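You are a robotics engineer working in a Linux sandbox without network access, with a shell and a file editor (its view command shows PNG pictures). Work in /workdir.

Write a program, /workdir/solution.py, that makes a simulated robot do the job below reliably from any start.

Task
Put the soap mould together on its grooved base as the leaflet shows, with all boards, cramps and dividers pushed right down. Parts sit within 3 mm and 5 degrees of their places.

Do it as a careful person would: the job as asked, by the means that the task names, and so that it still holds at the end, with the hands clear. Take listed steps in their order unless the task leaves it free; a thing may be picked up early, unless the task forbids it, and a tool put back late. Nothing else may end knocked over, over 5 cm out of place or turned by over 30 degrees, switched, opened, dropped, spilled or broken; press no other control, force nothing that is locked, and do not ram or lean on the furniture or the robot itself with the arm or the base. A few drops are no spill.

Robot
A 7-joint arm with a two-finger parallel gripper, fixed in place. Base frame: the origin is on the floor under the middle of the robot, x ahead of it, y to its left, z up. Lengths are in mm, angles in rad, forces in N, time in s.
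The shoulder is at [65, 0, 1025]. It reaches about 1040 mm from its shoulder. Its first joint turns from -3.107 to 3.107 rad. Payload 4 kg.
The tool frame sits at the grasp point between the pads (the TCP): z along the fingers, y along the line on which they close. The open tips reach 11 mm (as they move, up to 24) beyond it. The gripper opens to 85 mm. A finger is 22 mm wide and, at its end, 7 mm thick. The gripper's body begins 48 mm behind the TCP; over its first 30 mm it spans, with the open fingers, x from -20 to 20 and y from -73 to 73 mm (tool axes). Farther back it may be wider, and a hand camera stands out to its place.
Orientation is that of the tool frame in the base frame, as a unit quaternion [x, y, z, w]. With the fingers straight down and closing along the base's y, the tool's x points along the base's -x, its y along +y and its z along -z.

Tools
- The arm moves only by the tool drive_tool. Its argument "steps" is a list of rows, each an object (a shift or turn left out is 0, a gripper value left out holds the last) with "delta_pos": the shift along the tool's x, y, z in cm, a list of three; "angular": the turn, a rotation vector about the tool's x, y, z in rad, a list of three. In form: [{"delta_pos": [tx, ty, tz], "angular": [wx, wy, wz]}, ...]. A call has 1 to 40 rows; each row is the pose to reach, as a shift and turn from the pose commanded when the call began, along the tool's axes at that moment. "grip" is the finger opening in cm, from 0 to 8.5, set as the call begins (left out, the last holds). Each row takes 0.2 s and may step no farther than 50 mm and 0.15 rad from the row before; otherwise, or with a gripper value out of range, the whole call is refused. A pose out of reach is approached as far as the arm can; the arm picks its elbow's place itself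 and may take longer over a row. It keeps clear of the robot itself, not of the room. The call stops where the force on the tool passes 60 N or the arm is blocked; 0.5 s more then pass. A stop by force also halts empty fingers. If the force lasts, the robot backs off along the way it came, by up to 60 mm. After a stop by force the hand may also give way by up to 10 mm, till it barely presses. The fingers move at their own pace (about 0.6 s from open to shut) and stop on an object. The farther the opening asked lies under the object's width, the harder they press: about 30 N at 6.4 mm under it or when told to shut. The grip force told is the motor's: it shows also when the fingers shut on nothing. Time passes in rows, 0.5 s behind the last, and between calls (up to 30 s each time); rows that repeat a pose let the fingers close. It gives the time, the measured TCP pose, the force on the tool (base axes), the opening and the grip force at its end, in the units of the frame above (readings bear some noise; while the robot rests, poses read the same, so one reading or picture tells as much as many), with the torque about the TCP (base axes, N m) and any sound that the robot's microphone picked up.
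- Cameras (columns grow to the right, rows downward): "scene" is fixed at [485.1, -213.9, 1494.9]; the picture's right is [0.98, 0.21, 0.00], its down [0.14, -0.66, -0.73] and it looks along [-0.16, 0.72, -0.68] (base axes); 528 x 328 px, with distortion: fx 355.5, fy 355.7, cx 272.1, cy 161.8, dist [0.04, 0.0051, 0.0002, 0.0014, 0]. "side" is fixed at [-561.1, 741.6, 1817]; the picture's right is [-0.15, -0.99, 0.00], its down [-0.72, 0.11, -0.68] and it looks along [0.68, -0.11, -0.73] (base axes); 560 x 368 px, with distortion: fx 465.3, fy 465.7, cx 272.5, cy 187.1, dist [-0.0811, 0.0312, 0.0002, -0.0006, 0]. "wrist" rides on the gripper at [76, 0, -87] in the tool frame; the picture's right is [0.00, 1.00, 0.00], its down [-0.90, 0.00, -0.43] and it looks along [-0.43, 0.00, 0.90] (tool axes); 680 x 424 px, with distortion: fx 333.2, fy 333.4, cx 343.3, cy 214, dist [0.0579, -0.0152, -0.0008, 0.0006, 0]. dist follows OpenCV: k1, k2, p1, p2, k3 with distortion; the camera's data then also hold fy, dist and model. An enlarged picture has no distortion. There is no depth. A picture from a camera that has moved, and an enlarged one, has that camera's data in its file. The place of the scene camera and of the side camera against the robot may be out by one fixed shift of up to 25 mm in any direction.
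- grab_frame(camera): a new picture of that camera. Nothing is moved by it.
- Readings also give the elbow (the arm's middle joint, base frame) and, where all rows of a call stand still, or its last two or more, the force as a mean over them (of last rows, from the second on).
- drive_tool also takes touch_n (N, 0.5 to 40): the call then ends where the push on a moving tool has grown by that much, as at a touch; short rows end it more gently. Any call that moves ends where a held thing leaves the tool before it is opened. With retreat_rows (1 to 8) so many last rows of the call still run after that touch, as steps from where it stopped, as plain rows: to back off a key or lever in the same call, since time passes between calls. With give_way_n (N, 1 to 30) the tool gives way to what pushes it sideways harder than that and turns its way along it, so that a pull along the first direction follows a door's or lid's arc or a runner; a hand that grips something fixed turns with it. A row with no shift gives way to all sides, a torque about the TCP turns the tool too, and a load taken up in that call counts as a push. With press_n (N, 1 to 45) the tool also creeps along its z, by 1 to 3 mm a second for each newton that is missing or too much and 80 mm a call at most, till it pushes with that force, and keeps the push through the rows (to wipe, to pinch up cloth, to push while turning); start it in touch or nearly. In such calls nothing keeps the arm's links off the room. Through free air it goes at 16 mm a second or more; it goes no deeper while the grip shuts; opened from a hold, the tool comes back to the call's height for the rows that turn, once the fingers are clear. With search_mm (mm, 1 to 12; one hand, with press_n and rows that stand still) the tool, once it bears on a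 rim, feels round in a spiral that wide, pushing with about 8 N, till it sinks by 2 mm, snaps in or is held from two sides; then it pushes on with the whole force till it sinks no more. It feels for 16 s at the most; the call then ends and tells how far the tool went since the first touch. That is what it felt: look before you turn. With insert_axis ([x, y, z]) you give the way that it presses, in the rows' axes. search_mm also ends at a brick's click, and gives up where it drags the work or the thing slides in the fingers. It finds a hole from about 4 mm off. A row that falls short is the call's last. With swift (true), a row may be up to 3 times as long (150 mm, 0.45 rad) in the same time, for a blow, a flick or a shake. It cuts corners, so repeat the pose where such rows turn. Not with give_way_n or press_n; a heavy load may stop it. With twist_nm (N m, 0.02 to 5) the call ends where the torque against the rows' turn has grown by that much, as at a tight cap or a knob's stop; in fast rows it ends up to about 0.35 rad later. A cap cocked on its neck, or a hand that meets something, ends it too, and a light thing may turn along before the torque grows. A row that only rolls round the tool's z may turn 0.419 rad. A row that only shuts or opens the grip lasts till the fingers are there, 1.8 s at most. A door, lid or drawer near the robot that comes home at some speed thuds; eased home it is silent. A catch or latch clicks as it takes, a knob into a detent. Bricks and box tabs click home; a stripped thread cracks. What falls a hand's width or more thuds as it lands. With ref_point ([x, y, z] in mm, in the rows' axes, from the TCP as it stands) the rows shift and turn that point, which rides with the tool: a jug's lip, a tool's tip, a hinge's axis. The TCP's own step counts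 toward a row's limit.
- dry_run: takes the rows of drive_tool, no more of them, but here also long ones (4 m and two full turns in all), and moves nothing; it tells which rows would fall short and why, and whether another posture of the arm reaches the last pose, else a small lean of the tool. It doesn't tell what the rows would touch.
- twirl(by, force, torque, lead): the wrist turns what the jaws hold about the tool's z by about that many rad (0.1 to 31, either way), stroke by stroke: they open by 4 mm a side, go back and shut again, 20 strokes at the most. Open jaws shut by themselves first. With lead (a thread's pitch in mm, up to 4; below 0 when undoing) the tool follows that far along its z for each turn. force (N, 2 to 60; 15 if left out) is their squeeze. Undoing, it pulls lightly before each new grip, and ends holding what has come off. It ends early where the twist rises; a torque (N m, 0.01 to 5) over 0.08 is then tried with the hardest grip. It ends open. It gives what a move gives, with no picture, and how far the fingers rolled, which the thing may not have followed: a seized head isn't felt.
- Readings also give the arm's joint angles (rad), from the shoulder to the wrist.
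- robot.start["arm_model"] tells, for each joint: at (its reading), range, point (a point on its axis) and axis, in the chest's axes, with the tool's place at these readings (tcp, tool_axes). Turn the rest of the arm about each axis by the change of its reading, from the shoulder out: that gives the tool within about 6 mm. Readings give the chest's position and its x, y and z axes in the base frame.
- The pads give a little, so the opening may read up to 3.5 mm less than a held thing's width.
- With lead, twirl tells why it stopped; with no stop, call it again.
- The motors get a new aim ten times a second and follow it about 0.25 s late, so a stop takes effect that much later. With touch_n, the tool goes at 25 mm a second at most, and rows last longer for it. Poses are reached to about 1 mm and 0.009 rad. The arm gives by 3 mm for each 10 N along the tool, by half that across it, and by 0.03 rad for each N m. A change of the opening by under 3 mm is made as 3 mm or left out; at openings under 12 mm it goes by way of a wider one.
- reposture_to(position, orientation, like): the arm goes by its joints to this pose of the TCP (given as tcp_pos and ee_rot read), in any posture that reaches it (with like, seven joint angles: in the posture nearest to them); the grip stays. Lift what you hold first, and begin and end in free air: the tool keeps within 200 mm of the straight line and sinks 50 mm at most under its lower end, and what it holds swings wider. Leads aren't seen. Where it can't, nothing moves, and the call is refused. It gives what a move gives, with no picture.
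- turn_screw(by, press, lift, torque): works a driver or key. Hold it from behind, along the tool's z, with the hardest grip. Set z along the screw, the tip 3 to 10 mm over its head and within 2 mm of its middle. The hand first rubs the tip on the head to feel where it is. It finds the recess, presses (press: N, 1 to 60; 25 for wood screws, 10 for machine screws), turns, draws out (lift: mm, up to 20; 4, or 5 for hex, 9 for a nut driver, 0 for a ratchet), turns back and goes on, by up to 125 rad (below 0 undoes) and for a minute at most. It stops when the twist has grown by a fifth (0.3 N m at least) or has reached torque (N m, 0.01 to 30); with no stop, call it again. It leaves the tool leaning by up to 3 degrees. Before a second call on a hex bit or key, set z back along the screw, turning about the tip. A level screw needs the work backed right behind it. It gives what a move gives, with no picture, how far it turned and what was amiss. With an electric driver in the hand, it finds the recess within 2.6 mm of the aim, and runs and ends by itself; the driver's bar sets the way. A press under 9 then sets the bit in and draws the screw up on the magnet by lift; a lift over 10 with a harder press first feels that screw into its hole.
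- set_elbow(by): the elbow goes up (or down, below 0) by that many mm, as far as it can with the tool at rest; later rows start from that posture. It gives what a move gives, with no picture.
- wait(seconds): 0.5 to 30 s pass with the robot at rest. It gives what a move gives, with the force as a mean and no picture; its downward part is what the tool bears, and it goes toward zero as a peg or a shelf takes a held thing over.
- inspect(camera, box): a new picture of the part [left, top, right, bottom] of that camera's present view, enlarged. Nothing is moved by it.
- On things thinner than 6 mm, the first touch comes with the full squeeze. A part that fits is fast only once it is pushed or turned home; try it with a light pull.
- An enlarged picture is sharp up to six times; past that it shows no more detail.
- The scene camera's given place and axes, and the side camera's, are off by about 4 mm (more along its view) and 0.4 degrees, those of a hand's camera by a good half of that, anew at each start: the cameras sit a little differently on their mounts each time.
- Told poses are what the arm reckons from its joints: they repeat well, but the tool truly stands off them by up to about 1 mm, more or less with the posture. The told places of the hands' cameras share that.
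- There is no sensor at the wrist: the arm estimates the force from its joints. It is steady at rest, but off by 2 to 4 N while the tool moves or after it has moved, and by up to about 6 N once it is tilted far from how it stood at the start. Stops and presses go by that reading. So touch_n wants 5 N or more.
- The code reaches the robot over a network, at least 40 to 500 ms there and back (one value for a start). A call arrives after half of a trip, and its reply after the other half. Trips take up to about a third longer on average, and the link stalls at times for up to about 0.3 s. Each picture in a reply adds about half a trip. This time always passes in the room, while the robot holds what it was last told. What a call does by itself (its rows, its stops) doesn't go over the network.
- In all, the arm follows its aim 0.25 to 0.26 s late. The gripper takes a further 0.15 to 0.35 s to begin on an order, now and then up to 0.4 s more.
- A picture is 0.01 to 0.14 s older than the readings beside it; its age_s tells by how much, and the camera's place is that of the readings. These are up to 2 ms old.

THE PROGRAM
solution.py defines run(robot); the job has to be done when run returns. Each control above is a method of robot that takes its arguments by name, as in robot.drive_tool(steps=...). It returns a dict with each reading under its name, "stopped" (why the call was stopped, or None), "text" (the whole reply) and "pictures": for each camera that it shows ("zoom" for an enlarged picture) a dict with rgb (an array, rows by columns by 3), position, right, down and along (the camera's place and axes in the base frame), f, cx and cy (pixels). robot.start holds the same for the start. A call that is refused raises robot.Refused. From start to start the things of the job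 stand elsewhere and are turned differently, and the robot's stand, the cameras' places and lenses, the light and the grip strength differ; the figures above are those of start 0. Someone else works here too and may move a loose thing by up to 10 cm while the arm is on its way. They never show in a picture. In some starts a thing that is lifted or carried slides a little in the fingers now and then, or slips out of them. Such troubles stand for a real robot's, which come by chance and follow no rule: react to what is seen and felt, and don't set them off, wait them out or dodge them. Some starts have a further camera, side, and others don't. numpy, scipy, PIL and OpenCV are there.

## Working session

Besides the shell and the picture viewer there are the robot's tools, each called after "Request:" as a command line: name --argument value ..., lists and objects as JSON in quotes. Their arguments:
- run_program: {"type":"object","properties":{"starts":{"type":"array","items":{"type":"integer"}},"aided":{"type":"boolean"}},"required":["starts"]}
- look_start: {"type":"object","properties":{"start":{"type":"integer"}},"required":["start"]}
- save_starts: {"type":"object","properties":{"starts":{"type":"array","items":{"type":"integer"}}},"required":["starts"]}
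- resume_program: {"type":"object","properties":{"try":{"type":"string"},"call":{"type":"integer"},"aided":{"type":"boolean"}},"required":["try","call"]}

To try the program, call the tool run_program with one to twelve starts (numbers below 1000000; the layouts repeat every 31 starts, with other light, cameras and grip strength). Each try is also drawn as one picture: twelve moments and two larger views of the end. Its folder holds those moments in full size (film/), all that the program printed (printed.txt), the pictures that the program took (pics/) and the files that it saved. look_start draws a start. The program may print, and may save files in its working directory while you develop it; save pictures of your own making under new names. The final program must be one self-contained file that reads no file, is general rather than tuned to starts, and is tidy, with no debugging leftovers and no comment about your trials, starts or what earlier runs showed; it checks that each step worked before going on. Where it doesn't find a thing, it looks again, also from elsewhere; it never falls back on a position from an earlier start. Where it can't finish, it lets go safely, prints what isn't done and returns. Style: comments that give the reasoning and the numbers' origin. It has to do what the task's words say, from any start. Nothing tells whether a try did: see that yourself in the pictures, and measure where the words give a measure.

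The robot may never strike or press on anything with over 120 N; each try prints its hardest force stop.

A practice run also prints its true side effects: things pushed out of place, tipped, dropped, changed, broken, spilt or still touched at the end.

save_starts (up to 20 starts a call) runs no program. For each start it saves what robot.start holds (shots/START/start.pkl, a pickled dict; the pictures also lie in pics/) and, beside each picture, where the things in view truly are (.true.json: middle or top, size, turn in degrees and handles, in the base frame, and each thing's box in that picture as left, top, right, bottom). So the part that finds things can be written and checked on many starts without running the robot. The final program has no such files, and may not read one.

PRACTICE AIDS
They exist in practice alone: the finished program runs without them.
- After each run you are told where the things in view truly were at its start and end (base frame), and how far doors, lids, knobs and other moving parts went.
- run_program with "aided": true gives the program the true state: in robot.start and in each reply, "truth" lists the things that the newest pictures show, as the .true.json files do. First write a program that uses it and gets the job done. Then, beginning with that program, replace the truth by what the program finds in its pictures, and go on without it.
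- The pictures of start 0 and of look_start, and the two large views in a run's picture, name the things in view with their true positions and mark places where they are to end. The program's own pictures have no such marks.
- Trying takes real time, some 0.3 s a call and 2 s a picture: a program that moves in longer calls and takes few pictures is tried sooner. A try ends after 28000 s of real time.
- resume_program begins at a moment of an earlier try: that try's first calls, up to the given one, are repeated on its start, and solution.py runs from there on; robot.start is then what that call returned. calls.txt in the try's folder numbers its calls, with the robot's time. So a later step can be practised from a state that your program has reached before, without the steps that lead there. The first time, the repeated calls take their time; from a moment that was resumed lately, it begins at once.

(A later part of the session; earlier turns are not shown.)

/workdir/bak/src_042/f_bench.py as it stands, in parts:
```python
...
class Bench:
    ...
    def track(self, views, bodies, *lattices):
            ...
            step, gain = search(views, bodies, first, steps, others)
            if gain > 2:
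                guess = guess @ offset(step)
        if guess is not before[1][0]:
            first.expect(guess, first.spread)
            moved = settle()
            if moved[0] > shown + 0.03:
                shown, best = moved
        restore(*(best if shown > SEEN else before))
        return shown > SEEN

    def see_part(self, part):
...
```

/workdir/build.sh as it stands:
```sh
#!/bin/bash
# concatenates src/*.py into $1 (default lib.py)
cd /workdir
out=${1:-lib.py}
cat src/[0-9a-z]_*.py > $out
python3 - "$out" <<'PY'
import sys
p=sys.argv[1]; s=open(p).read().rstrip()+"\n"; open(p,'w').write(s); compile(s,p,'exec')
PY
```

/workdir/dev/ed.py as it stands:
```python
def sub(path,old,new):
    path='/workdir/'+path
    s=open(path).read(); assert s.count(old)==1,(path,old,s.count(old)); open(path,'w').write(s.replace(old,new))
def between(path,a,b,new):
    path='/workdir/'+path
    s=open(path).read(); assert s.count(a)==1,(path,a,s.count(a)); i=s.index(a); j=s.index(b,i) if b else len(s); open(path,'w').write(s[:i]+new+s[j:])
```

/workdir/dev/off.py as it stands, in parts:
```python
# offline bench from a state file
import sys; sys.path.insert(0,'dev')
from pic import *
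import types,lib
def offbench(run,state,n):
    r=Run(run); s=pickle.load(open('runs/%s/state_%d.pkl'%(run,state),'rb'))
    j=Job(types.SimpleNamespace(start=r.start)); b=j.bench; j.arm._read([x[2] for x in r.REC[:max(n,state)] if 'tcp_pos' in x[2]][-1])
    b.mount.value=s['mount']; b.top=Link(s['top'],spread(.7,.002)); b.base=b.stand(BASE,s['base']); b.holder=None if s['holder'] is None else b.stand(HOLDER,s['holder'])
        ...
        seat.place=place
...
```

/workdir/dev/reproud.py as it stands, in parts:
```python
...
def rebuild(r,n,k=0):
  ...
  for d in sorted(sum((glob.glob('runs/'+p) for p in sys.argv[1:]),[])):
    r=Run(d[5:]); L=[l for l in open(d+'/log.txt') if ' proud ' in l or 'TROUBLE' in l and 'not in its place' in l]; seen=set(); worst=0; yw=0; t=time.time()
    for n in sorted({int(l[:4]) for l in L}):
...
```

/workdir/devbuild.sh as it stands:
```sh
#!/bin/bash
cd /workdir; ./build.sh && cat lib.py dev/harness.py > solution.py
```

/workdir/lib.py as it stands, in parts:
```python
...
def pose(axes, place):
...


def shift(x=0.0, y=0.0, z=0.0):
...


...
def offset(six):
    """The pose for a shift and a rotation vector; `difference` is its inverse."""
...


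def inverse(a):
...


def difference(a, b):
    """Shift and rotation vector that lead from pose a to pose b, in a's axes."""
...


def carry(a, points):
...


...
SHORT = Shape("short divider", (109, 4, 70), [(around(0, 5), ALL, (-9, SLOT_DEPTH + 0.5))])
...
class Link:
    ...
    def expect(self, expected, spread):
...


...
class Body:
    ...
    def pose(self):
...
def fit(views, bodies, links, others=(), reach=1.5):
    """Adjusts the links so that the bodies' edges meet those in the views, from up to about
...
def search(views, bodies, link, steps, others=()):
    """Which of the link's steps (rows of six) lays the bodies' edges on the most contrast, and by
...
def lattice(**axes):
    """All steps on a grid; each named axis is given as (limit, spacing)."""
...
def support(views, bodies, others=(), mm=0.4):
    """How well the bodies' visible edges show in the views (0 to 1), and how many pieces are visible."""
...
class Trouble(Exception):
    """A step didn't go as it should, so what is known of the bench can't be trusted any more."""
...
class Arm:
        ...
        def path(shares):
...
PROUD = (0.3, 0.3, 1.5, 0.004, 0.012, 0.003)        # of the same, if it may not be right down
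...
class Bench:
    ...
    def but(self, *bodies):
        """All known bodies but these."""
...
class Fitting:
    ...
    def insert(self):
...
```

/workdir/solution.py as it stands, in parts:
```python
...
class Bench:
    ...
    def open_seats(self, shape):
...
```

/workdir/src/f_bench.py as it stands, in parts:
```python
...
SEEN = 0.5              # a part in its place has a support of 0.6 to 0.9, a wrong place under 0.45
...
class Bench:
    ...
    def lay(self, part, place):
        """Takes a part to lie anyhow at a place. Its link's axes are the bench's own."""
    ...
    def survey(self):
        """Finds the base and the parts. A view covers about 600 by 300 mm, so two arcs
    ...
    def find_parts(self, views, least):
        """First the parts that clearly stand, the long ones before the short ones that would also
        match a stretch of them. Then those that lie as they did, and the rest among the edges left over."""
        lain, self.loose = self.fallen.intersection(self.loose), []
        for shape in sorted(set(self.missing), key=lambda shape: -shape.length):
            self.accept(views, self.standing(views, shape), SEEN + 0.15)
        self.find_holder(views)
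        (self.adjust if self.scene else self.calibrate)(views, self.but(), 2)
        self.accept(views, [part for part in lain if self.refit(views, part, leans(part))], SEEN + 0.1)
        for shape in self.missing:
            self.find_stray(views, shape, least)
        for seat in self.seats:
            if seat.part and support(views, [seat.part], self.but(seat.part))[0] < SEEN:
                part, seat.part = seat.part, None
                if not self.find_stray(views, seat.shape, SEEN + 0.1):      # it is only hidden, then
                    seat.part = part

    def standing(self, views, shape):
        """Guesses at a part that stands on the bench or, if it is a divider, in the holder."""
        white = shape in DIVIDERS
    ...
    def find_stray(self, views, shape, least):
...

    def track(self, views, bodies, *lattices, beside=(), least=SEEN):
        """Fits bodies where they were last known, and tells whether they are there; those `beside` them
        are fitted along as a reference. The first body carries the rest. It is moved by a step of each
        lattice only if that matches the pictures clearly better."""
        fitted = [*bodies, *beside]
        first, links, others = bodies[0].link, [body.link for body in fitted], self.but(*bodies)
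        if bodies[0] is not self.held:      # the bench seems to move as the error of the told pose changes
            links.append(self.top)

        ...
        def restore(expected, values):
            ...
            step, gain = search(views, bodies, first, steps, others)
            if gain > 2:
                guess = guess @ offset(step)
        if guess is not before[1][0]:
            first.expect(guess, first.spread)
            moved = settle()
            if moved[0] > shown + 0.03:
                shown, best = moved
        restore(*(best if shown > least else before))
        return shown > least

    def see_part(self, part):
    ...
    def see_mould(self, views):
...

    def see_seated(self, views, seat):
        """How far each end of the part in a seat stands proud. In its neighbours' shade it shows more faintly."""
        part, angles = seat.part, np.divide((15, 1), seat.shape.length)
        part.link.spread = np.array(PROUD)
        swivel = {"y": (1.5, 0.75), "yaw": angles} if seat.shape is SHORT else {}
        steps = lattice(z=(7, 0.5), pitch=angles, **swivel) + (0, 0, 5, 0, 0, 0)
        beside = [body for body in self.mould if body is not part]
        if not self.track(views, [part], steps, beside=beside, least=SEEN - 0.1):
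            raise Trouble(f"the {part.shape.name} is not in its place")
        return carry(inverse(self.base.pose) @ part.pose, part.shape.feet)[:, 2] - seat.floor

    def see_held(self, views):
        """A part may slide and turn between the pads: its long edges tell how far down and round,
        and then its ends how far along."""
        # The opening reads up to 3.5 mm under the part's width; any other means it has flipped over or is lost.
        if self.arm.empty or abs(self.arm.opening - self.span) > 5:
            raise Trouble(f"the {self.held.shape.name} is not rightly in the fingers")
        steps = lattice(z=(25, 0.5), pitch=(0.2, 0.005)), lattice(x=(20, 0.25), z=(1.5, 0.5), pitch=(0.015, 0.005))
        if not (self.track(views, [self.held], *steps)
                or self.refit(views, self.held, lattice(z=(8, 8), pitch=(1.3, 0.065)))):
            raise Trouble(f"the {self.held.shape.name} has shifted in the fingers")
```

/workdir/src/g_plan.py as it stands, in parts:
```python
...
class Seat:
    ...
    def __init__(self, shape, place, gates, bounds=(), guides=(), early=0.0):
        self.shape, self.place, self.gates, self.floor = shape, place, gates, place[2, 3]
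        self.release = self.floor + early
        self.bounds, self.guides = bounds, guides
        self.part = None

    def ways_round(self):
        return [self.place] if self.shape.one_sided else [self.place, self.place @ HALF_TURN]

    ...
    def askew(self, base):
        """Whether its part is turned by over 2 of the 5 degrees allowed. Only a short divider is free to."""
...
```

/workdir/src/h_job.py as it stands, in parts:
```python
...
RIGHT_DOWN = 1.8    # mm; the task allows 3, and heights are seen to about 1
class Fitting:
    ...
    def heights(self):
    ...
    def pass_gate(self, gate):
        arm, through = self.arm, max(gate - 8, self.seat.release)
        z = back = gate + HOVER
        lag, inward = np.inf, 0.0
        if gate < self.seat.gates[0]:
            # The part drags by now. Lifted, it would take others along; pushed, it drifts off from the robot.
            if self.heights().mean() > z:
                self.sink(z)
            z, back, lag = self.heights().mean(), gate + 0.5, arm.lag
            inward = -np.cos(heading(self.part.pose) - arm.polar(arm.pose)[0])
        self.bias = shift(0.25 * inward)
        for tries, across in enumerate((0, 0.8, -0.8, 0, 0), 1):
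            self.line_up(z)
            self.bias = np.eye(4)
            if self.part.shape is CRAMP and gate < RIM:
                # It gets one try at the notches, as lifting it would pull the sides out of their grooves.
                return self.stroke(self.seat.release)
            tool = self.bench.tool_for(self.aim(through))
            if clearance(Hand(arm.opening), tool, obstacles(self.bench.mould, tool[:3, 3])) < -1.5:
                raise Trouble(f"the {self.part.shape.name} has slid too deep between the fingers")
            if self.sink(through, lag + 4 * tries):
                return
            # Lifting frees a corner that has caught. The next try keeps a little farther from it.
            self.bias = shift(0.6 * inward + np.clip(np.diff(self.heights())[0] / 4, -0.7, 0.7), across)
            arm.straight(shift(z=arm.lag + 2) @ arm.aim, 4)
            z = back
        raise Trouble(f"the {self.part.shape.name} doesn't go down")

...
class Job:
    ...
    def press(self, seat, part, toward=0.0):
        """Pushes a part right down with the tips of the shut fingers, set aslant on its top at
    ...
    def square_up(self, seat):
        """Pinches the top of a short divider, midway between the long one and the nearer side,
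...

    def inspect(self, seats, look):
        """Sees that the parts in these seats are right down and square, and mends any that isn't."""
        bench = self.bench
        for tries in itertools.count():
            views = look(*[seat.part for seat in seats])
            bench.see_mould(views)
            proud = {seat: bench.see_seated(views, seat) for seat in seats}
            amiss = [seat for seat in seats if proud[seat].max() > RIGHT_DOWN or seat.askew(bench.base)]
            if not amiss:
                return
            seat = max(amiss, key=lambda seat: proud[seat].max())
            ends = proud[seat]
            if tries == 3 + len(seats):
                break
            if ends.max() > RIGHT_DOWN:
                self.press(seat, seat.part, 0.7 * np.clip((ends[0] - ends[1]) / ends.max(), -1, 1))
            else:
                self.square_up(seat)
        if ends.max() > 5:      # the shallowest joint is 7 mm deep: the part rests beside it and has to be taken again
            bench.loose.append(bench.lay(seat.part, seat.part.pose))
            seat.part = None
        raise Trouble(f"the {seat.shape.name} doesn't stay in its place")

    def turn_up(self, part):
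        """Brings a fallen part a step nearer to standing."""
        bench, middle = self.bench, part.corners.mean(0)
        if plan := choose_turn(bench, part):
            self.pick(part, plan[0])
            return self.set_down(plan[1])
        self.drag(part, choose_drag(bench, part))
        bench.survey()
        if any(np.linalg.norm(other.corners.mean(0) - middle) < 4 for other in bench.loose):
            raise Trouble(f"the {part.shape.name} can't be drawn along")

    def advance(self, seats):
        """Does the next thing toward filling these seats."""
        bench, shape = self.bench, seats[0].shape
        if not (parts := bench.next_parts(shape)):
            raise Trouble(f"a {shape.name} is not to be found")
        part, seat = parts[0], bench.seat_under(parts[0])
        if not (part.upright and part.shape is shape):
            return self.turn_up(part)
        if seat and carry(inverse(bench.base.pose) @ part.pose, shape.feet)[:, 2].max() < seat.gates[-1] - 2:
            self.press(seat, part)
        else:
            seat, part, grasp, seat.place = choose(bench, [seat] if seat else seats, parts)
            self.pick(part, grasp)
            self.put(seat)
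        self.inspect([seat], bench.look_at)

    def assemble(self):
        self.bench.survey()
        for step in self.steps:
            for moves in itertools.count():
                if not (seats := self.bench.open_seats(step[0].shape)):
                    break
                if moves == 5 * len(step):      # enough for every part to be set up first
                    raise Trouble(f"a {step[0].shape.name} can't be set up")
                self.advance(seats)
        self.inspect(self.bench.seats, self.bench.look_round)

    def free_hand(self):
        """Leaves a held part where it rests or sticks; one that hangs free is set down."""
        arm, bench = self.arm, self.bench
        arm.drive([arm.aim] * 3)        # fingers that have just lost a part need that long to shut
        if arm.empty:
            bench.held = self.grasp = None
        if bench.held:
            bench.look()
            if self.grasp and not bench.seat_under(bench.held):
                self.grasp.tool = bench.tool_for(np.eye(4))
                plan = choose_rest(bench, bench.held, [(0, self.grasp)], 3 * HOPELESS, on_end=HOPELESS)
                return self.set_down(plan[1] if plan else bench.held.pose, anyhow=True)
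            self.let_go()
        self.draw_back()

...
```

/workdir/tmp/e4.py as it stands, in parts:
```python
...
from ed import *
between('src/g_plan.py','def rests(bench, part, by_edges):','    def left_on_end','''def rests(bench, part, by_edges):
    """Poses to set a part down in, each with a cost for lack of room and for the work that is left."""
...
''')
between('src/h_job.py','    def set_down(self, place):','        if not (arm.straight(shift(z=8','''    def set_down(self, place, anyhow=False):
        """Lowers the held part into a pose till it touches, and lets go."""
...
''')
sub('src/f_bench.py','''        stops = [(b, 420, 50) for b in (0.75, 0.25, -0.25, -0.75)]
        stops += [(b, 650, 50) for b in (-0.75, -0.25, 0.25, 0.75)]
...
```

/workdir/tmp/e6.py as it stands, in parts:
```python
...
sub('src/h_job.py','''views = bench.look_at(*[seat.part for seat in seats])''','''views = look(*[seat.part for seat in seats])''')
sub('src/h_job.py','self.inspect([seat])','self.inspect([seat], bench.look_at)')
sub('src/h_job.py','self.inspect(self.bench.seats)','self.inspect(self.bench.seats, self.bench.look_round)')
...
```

View /workdir/tmp/a.png

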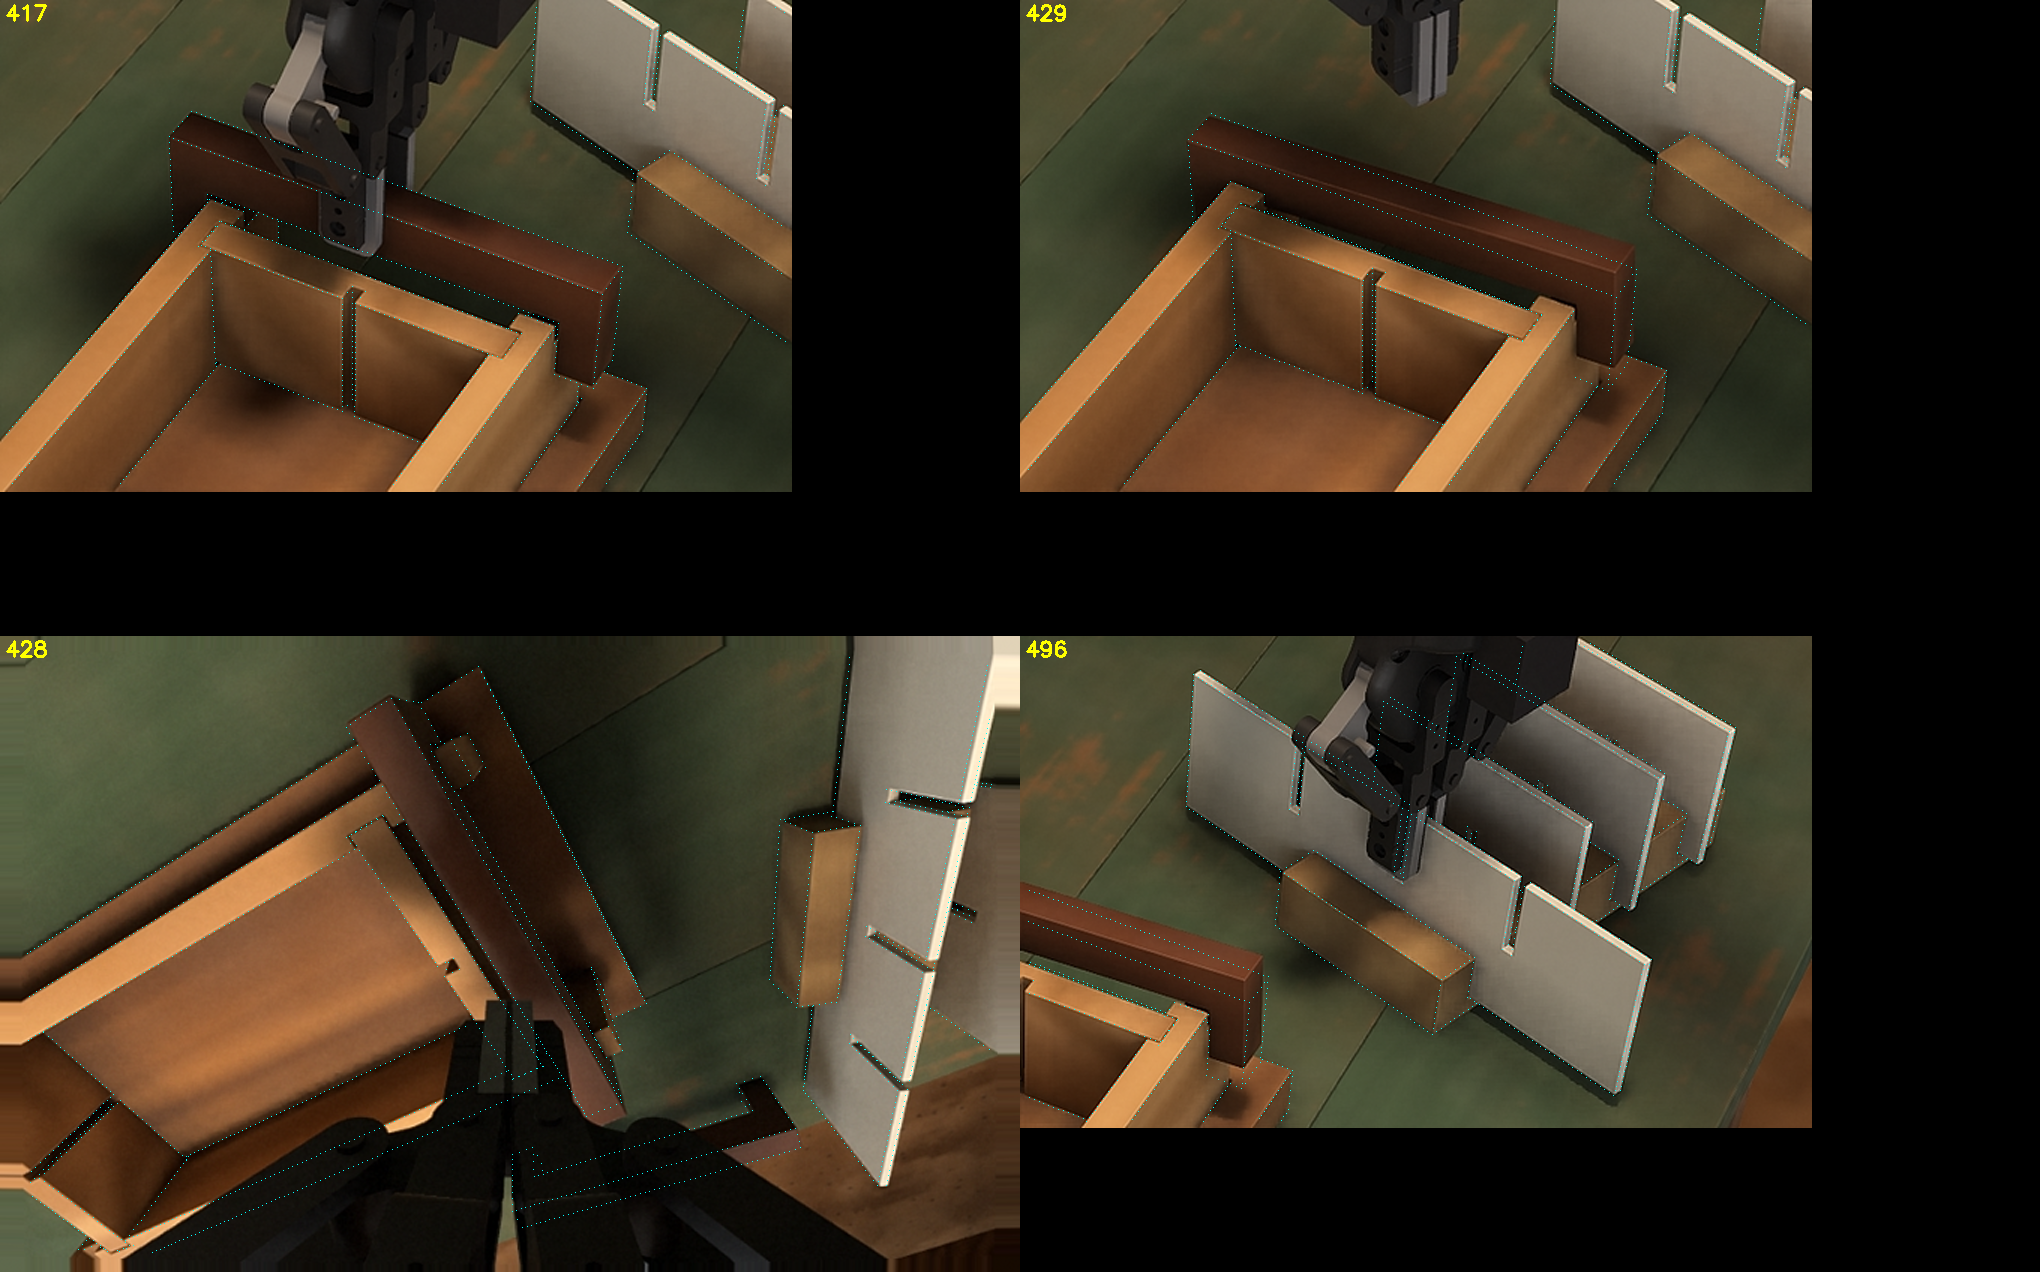

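```bash
cd /workdir && cat > dev/tw2.py <<'E'
import sys; sys.path.insert(0,'dev')
from reproud import *
r=Run(sys.argv[1])
for n in map(int,sys.argv[2:]):
 b,views=rebuild(r,n)
 for s in [s for s in b.seats[4:6] if s.part]:
  part=s.part
  if support(views[-1:],[part],b.but(part))[1]<10: continue
  print(n,difference(b.base.pose@s.place,part.pose).round(3).tolist(), [np.round(support([v],[part],b.but(part)),2).tolist() for v in views])
  angles=np.divide((15,1),s.shape.length)
  for name,vs,steps in (('now',views,lattice(z=(7,.5),pitch=angles)),('x',views,lattice(x=(3,1),z=(7,.5),pitch=angles)),('xy',views,lattice(x=(3,1),y=(1.5,.75),z=(7,.5),pitch=angles)),('scene',views[-1:],lattice(z=(7,.5),pitch=angles)),('scene x',views[-1:],lattice(x=(3,1),z=(7,.5),pitch=angles))):
    st,g=search(vs,[part],part.link,steps+(0,0,5,0,0,0),b.but(part))
    old=part.link.value; part.link.expect(old@offset(st),PROUD); fit(views,[part],[part.link],b.but(part),1.0)
    print(' ',name,st.round(3).tolist(),round(g,1),[np.round(support([v],[part],b.but(part))[0],2).tolist() for v in views],difference(b.base.pose@s.place,part.pose).round(2).tolist(),(carry(inverse(b.base.pose)@part.pose,part.shape.feet)[:,2]-s.floor).round(1)); part.link.expect(old,PROUD)
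E
python3 dev/tw2.py 047_start194 429 486; python3 dev/tw2.py 046_start186 230 268;  python3 dev/tw2.py 046_start192 302 345; python3 dev/tw2.py 042_start128 195 244; grep -B3 -A1 "TROUBLE.*not in its place" runs/045_start156/log.txt | cut -c1-150
```

```text
429 [1.83, -0.092, 0.0, 0.0, 0.0, -0.005] [[0.5, 22.62], [0.23, 34.18]]
  now [0.0, 0.0, -0.5, 0.0, 0.006, 0.0] 0.7 [0.69, 0.2] [2.01, 0.25, -0.59, -0.0, 0.0, -0.01] [-0.9 -0.2]
  x [-2.0, 0.0, 4.5, 0.0, 0.071, 0.0] 9.6 [0.69, 0.57] [0.13, -0.37, 4.65, 0.0, 0.07, -0.0] [-1.6 10.9]
  xy [-2.0, 0.0, 4.5, 0.0, 0.071, 0.0] 9.6 [0.69, 0.57] [0.13, -0.37, 4.65, 0.0, 0.07, -0.0] [-1.6 10.9]
  scene [0.0, 0.0, 4.5, 0.0, 0.071, 0.0] 1.9 [0.68, 0.58] [0.56, -0.53, 4.17, -0.0, 0.07, -0.0] [-1.6  9.9]
  scene x [-2.0, 0.0, 5.0, 0.0, 0.071, 0.0] 9.1 [0.68, 0.57] [0.14, -0.35, 4.66, 0.0, 0.07, -0.0] [-1.6 10.9]
486 [-0.583, 0.234, -0.0, 0.0, -0.0, -0.002] [[0.46, 22.57], [0.62, 39.51]]
  now [0.0, 0.0, 0.0, 0.0, -0.012, 0.0] 1.9 [0.45, 0.71] [-0.63, 0.24, -0.12, 0.0, -0.01, -0.0] [ 0.6 -0.8]
  x [0.0, 0.0, 0.0, 0.0, -0.012, 0.0] 1.9 [0.45, 0.71] [-0.63, 0.24, -0.12, 0.0, -0.01, -0.0] [ 0.6 -0.8]
  xy [0.0, 0.0, 0.0, 0.0, -0.012, 0.0] 1.9 [0.45, 0.71] [-0.63, 0.24, -0.12, 0.0, -0.01, -0.0] [ 0.6 -0.8]
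  scene [0.0, 0.0, 0.0, 0.0, -0.012, 0.0] 2.0 [0.45, 0.71] [-0.63, 0.24, -0.12, 0.0, -0.01, -0.0] [ 0.6 -0.8]
  scene x [0.0, 0.0, 0.0, 0.0, -0.012, 0.0] 2.0 [0.45, 0.71] [-0.63, 0.24, -0.12, 0.0, -0.01, -0.0] [ 0.6 -0.8]
230 [0.779, -0.58, 0.0, -0.0, -0.0, -0.001] [[0.62, 22.32], [0.63, 31.63]]
  now [0.0, 0.0, -0.5, 0.0, 0.006, 0.0] 0.3 [0.61, 0.71] [0.8, -0.73, -0.46, -0.0, 0.0, -0.0] [-0.7 -0.2]
  x [0.0, 0.0, -0.5, 0.0, 0.006, 0.0] 0.3 [0.61, 0.71] [0.8, -0.73, -0.46, -0.0, 0.0, -0.0] [-0.7 -0.2]
  xy [0.0, 0.0, -0.5, 0.0, 0.006, 0.0] 0.3 [0.61, 0.71] [0.8, -0.73, -0.46, -0.0, 0.0, -0.0] [-0.7 -0.2]
  scene [0.0, 0.0, -0.5, 0.0, 0.006, 0.0] 0.4 [0.61, 0.71] [0.8, -0.73, -0.46, -0.0, 0.0, -0.0] [-0.7 -0.2]
  scene x [0.0, 0.0, -0.5, 0.0, 0.006, 0.0] 0.4 [0.61, 0.71] [0.8, -0.73, -0.46, -0.0, 0.0, -0.0] [-0.7 -0.2]
268 [-0.362, 0.063, 0.0, 0.0, 0.0, -0.0] [[0.43, 21.44], [0.68, 35.65]]
  now [0.0, 0.0, 0.0, 0.0, -0.012, 0.0] 0.9 [0.44, 0.72] [-0.36, 0.09, 0.12, 0.0, -0.01, -0.0] [ 0.5 -0.3]
  x [0.0, 0.0, 0.0, 0.0, -0.012, 0.0] 0.9 [0.44, 0.72] [-0.36, 0.09, 0.12, 0.0, -0.01, -0.0] [ 0.5 -0.3]
  xy [0.0, 0.0, 0.0, 0.0, -0.012, 0.0] 0.9 [0.44, 0.72] [-0.36, 0.09, 0.12, 0.0, -0.01, -0.0] [ 0.5 -0.3]
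  scene [0.0, 0.0, 0.0, 0.0, -0.012, 0.0] 0.9 [0.44, 0.72] [-0.36, 0.09, 0.12, 0.0, -0.01, -0.0] [ 0.5 -0.3]
  scene x [0.0, 0.0, 0.0, 0.0, -0.012, 0.0] 0.9 [0.44, 0.72] [-0.36, 0.09, 0.12, 0.0, -0.01, -0.0] [ 0.5 -0.3]
302 [0.95, 0.265, -0.0, 0.0, -0.0, -0.001] [[0.69, 23.06], [0.74, 39.01]]
  now [0.0, 0.0, 0.0, 0.0, 0.0, 0.0] 0.0 [0.69, 0.76] [0.96, 0.26, 0.3, 0.0, 0.01, 0.0] [-0.4  1. ]
  x [0.0, 0.0, 0.0, 0.0, 0.0, 0.0] 0.0 [0.69, 0.76] [0.96, 0.26, 0.3, 0.0, 0.01, 0.0] [-0.4  1. ]
  xy [0.0, 0.0, 0.0, 0.0, 0.0, 0.0] 0.0 [0.69, 0.76] [0.96, 0.26, 0.3, 0.0, 0.01, 0.0] [-0.4  1. ]
  scene [0.0, 0.0, 0.0, 0.0, 0.0, 0.0] 0.0 [0.69, 0.76] [0.96, 0.26, 0.3, 0.0, 0.01, 0.0] [-0.4  1. ]
  scene x [0.0, 0.0, 0.0, 0.0, 0.0, 0.0] 0.0 [0.69, 0.76] [0.96, 0.26, 0.3, 0.0, 0.01, 0.0] [-0.4  1. ]
345 [1.004, 0.018, 0.0, -0.0, 0.0, 0.003] [[0.48, 21.28], [0.83, 29.12]]
  now [0.0, 0.0, 0.0, 0.0, 0.0, 0.0] 0.0 [0.48, 0.86] [0.96, -0.05, 0.07, -0.0, 0.01, 0.0] [-0.4  0.6]
  x [0.0, 0.0, 0.0, 0.0, 0.0, 0.0] 0.0 [0.48, 0.86] [0.96, -0.05, 0.07, -0.0, 0.01, 0.0] [-0.4  0.6]
  xy [0.0, 0.0, 0.0, 0.0, 0.0, 0.0] 0.0 [0.48, 0.86] [0.96, -0.05, 0.07, -0.0, 0.01, 0.0] [-0.4  0.6]
  scene [0.0, 0.0, 0.0, 0.0, 0.0, 0.0] 0.0 [0.48, 0.86] [0.96, -0.05, 0.07, -0.0, 0.01, 0.0] [-0.4  0.6]
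  scene x [0.0, 0.0, 0.0, 0.0, 0.0, 0.0] 0.0 [0.48, 0.86] [0.96, -0.05, 0.07, -0.0, 0.01, 0.0] [-0.4  0.6]
195 [-0.549, -0.452, 0.0, 0.0, 0.0, 0.002] [[0.54, 23.38], [0.52, 38.86]]
  now [0.0, 0.0, 0.5, 0.0, -0.012, 0.0] 1.9 [0.5, 0.68] [-0.51, -0.6, 0.76, 0.0, -0.01, 0.0] [1.4 0.2]
  x [-1.0, 0.0, 0.0, 0.0, -0.006, 0.0] 2.5 [0.44, 0.7] [-1.34, -0.41, 0.16, 0.0, -0.01, -0.0] [ 0.7 -0.4]
  xy [-1.0, 0.0, 0.0, 0.0, -0.006, 0.0] 2.5 [0.44, 0.7] [-1.34, -0.41, 0.16, 0.0, -0.01, -0.0] [ 0.7 -0.4]
  scene [0.0, 0.0, 0.5, 0.0, -0.012, 0.0] 2.3 [0.5, 0.68] [-0.51, -0.6, 0.76, 0.0, -0.01, 0.0] [1.4 0.2]
  scene x [-1.0, 0.0, 0.0, 0.0, -0.006, 0.0] 4.0 [0.44, 0.7] [-1.34, -0.41, 0.16, 0.0, -0.01, -0.0] [ 0.7 -0.4]
244 [-0.463, -0.514, 0.0, 0.0, 0.0, 0.005] [[0.68, 23.33], [0.6, 34.04]]
  now [0.0, 0.0, 0.0, 0.0, -0.012, 0.0] 2.2 [0.72, 0.66] [-0.35, -0.46, 0.15, 0.0, -0.0, 0.01] [ 0.5 -0.2]
  x [0.0, 0.0, 0.0, 0.0, -0.012, 0.0] 2.2 [0.72, 0.66] [-0.35, -0.46, 0.15, 0.0, -0.0, 0.01] [ 0.5 -0.2]
  xy [0.0, 0.0, 0.0, 0.0, -0.012, 0.0] 2.2 [0.72, 0.66] [-0.35, -0.46, 0.15, 0.0, -0.0, 0.01] [ 0.5 -0.2]
  scene [0.0, 0.0, 0.0, 0.0, -0.012, 0.0] 2.7 [0.72, 0.66] [-0.35, -0.46, 0.15, 0.0, -0.0, 0.01] [ 0.5 -0.2]
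  scene x [0.0, 0.0, 0.0, 0.0, -0.012, 0.0] 2.7 [0.72, 0.66] [-0.35, -0.46, 0.15, 0.0, -0.0, 0.01] [ 0.5 -0.2]
 386  585.5     drive [-1.44 -0.93 -68.00|4 1 -5]x5  F [-0.7 0.5 -0.5] M [-0.06, -0.2, 0.03] w 0.0 
 388  585.5   track base  True 0.75/194 0.65/174 [0.03 -0.04 -0.00|0 0 -3] top[0.77 -0.27 0.73|-0 -1 -1]
 388  585.5   track short divider  True 0.75/189 0.66/175 [-0.10 -0.42 0.36|-0 -12 -0] top[0.74 -0.29 0.73|-1 -1 -1]
 388  585.5 TROUBLE the short divider is not in its place
 388  585.5 CAUGHT Trouble the short divider is not in its place
```

```bash
cd /workdir && python3 - <<'E'
import glob,re,collections,numpy as np
D=collections.defaultdict(collections.Counter)
for f in sorted(glob.glob('runs/04[1-7]_*/log.txt')):
    seq=[];name=None
    for l in open(f):
        if ' PUT ' in l:
            if seq: D[name,g][-len(seq)]+=1; print(f[5:17],name,g,'aborted',seq)
            name=re.search(r'PUT (.*) \[',l)[1]; seq=[]
        m=re.search(r' sunk (\d+) x (\S+) y (\S+) (\S+) z (\S+) (\S+)',l)
        if m:
            g=m[1]; seq.append(' '.join(m.groups()[1:]))
            if 'MISS' not in l:
                D[name,g][len(seq)]+=1
                if len(seq)>2: print(f[5:17],name,g,seq)
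                seq=[]
for k in sorted(D): print(k,dict(D[k]))
E
```

```text
042_start128 short divider 69 aborted ['-5.3 -0.5 -0.1 -2.0 13.9', '-6.4 0.2 0.2 -1.4 13.4', '-4.8 -0.1 -0.3 -0.6 13.0', '-11.1 -0.6 -0.2 -3.6 15.3', '-9.7 -0.6 -0.1 -3.0 14.7']
043_start136 short divider 69 ['1.3 0.3 -0.0 7.8 7.1', '0.9 -0.2 0.4 7.2 5.5', '0.1 0.3 -0.0 0.5 -1.8']
043_start137 short end 69 ['4.3 -0.8 -0.7 8.9 -2.9', '-5.2 -0.0 0.3 -2.2 9.0', '1.0 0.2 0.1 0.3 -0.9']
043_start141 long side 15 ['0.5 -1.0 -0.4 6.2 0.5', '-1.4 0.2 0.6 -0.2 6.0', '0.5 -0.1 0.4 0.7 0.4']
044_start142 short divider 49 ['0.3 -1.2 -1.2 7.9 7.7', '0.8 -0.7 -0.4 8.2 7.2', '0.5 0.6 1.3 -1.0 -1.4']
046_start186 short divider 69 ['-0.8 -0.2 -0.1 5.6 7.2', '-0.9 -0.1 -0.1 4.3 8.2', '0.1 0.2 0.3 -3.6 -1.0']
046_start192 short divider 69 ['-0.7 -0.3 -0.1 6.4 7.1', '-1.0 -0.1 -0.0 -3.0 7.4', '-0.7 1.3 1.6 -1.0 0.1']
047_start194 long side 15 ['-0.2 -0.4 0.9 1.7 4.0', '-0.2 -0.2 0.5 1.2 4.2', '0.4 -0.3 1.0 1.2 4.4', '0.0 -0.3 0.7 1.3 3.9']
047_start194 short divider 69 ['0.1 0.2 0.1 6.7 5.9', '0.4 0.1 -0.3 7.2 5.1', '-0.3 -0.6 0.4 -3.8 -2.9']
('cramp', '56') {1: 131}
('cramp', '69') {1: 122, 2: 1}
('long divider', '69') {1: 51}
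('long side', '15') {1: 107, 2: 14, 3: 1, 4: 1}
('short divider', '49') {1: 136, 2: 10, 3: 1}
('short divider', '60') {1: 147}
('short divider', '69') {1: 134, 2: 9, -5: 1, 3: 4}
('short divider', '80') {1: 148}
('short divider', '84') {1: 148}
('short end', '69') {1: 118, 2: 5, 3: 1}
```

```bash
cd /workdir && cat > tmp/e.py <<'E'
import sys; sys.path.insert(0,'dev')
from ed import *
s=open('src/f_bench.py').read()
a=s.index('    def see_seated('); b=s.index('    def see_held(')
s=s[:a]+'''    def see_seated(self, views, seat):
        """How far each end of the part in a seat stands proud; without bound if it isn't seen there."""
        part, angles = seat.part, np.divide((15, 1), seat.shape.length)
        part.link.spread = np.array(PROUD)
        # A part that is caught at one end tips, which shifts its top lengthwise; a short divider swivels instead.
        play = {"yaw": angles} if seat.shape is SHORT else {"x": (3, 1)}
        steps = lattice(y=(1.5, 0.75), z=(7, 0.5), pitch=angles, **play) + (0, 0, 5, 0, 0, 0)
        if not self.track(views, [part], steps, beside=[body for body in self.mould if body is not part]):
            return np.full(2, np.inf)
        return carry(inverse(self.base.pose) @ part.pose, part.shape.feet)[:, 2] - seat.floor

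'''+s[b:]
open('src/f_bench.py','w').write(s)
sub('src/f_bench.py','beside=(), least=SEEN):','beside=()):')
sub('src/f_bench.py','''        restore(*(best if shown > least else before))
        return shown > least
''','''        restore(*(best if shown > SEEN else before))
        return shown > SEEN
''')
sub('src/g_plan.py','''        self.part = None

    def ways_round''','''        self.part = None
        self.checked = False    # whether that part has been seen to be right down and square

    def ways_round''')
s=open('src/h_job.py').read()
a=s.index('    def inspect('); b=s.index('    def turn_up(')
s=s[:a]+'''    def inspect(self, seats, closely=False):
        """Sees that the parts in these seats are right down and square, and mends any that isn't.
        One that doesn't show from where the hand is gets a close look from both sides."""
        bench = self.bench
        for tries in itertools.count():
            views = (bench.look_round if closely else bench.look_at)(*[seat.part for seat in seats])
            bench.see_mould(views)
            proud = {seat: bench.see_seated(views, seat) for seat in seats}
            for seat in seats:
                seat.checked = proud[seat].max() < RIGHT_DOWN and not seat.askew(bench.base)
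            seat = max(seats, key=lambda seat: (not seat.checked, proud[seat].max()))
            if seat.checked:
                return
            ends, unseen = proud[seat], np.isinf(proud[seat]).all()
            if tries == 3 + len(seats) or unseen and closely:
                break
            if unseen:
                closely = True
            elif ends.max() > RIGHT_DOWN:
                self.press(seat, seat.part, 0.7 * np.clip((ends[0] - ends[1]) / ends.max(), -1, 1))
            else:
                self.square_up(seat)
        if ends.max() > 5:      # the shallowest joint is 7 mm deep: the part rests beside it and has to be taken again
            bench.loose.append(bench.lay(seat.part, seat.part.pose))
            seat.part = None
        raise Trouble(f"the {seat.shape.name} is not rightly in its place")

'''+s[b:]
open('src/h_job.py','w').write(s)
sub('src/h_job.py','self.inspect([seat], bench.look_at)','self.inspect([seat])')
sub('src/h_job.py','''        self.bench.survey()
        for step in self.steps:
''','''        self.bench.survey()
        if unchecked := [seat for seat in self.bench.seats if seat.part and not seat.checked]:
            self.inspect(unchecked, closely=True)
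        for step in self.steps:
''')
sub('src/h_job.py','self.inspect(self.bench.seats, self.bench.look_round)','self.inspect(self.bench.seats, closely=True)')
sub('src/h_job.py','''        lag, inward = np.inf, 0.0
''','''        lag, inward, away = np.inf, 0.0, 0.0
''')
sub('src/h_job.py','''            # Lifting frees a corner that has caught. The next try keeps a little farther from it.
            self.bias = shift(0.6 * inward + np.clip(np.diff(self.heights())[0] / 4, -0.7, 0.7), across)
''','''            # Lifting frees a corner that has caught. Each time that it does, the part keeps farther from it.
            step = np.clip(np.diff(self.heights())[0] / 4, -0.7, 0.7)
            away = step + 0.7 * away * (away * step > 0)
            self.bias = shift(0.6 * inward + away, across)
''')
sub('src/f_bench.py','''                part, seat.part = seat.part, None
                if not self.find_stray(views, seat.shape, SEEN + 0.1):      # it is only hidden, then
                    seat.part = part
''','''                part, seat.part = seat.part, None
                if self.find_stray(views, seat.shape, SEEN + 0.1):
                    seat.checked = False
                else:       # it is only hidden, then
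                    seat.part = part
''')
E
python3 tmp/e.py && ./build.sh && awk 'length>120{print FILENAME":"FNR}' src/*.py; sed -i 's/^    r=Run(d\[5:\]); L=/    r=Run(d[5:]); L=/' dev/reproud.py; (timeout 560 python3 dev/reproud.py '043_*' '044_*' > tmp/r1.txt 2>&1 &) ; timeout 560 python3 dev/reproud.py '045_*' '047_*' > tmp/r2.txt 2>&1; sleep 20; cat tmp/r1.txt tmp/r2.txt | cut -c1-100
```

```text
043_start130 1.1 0.4 6s
   281 cramp [inf inf] yaw 0.2 0.46
043_start131 inf 0.3 7s
043_start132 0.9 0.4 8s
043_start133 0.9 0.5 6s
043_start134 1.1 0.5 7s
043_start135 1.1 0.3 7s
043_start136 1.4 0.7 9s
043_start137 0.7 0.4 5s
043_start138 1.2 0.3 11s
043_start139 1.0 0.9 5s
043_start140 1.2 0.3 6s
043_start141 0.8 0.6 9s
044_start142 0.7 0.5 6s
044_start143 0.8 0.2 1s
044_start144 0.9 0.4 7s
044_start145 0.9 0.3 8s
044_start146 1.2 0.5 6s
044_start147 0.8 0.4 6s
044_start148 1.1 0.9 3s
044_start149 1.0 0.5 2s
044_start150 1.1 0.6 2s
044_start151 0.9 1.1 2s
044_start152 1.0 0.5 2s
044_start153 1.0 0.7 2s
045_start154 1.3 0.4 6s
   591 short divider [0.2 0.1] yaw -1.6 0.69
045_start155 1.4 1.6 6s
   388 short divider [-0.1 -1.1] yaw -2.7 0.71
   580 short divider [0.2 0.3] yaw -3.0 0.76
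045_start156 0.9 3.0 8s
045_start157 1.3 0.8 6s
045_start158 0.7 0.6 7s
045_start159 0.7 0.5 8s
045_start160 0.8 0.3 9s
   392 short divider [ 1.8 -2. ] yaw -1.5 0.60
   528 short divider [0.1 0.4] yaw -1.5 0.73
045_start161 1.8 1.5 6s
045_start162 1.1 0.6 10s
045_start163 1.1 0.6 6s
045_start164 1.0 0.5 6s
045_start165 0.9 0.2 8s
   422 short divider [-0.5 -0.5] yaw -5.7 0.79
   490 short divider [-0.8  0.2] yaw 5.5 0.77
   558 short divider [-0.4 -0. ] yaw 7.8 0.76
047_start187 0.8 7.8 7s
   93 long side [0.4 4.1] yaw -0.2 0.83
   429 cramp [-1.5 11. ] yaw -0.2 0.62
   587 short divider [-0.5 -0.4] yaw -5.7 0.79
   670 short divider [-0.4  0.1] yaw 4.8 0.74
   810 short divider [ 1.3 -1.6] yaw -8.2 0.59
   828 cramp [inf inf] yaw -0.3 0.17
047_start194 inf 8.2 15s
   496 short divider [ 0.3 -0. ] yaw 5.5 0.76
   587 short divider [-0.1 -0.2] yaw 6.3 0.75
   676 short divider [-0.1 -0.4] yaw -8.1 0.73
047_start195 0.9 8.1 6s
   424 short divider [-1.4  0.4] yaw 8.0 0.59
   502 short divider [-0.3 -0.2] yaw 3.2 0.80
   605 short divider [-0.1 -0.2] yaw 7.2 0.76
047_start196 1.2 8.0 6s
```

```bash
cd /workdir && cat > tmp/e.py <<'E'
s=open('src/h_job.py').read()
a=s.index('    def assemble('); b=s.index('    def free_hand(')
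s=s[:a]+'''    def assemble(self):
        """Always works at the first of the leaflet's steps that isn't seen to be done."""
        bench, moves = self.bench, []
        bench.survey()
        while left := [step for step in self.steps if not all(seat.checked for seat in step)]:
            step, shape = left[0], left[0][0].shape
            moves.append(shape)
            if moves.count(shape) > 5 * len(step):      # enough for every part to be set up first
                raise Trouble(f"a {shape.name} can't be set up")
            if unchecked := [seat for seat in step if seat.part and not seat.checked]:
                self.inspect(unchecked, closely=True)
            else:
                self.advance(bench.open_seats(shape))
        self.inspect(bench.seats, closely=True)

'''+s[b:]
open('src/h_job.py','w').write(s)
E
python3 tmp/e.py && ./devbuild.sh && python3 -c "import ast;ast.parse(open('solution.py').read())" && cp -r src bak/src_048
```

```text
(no output)
```

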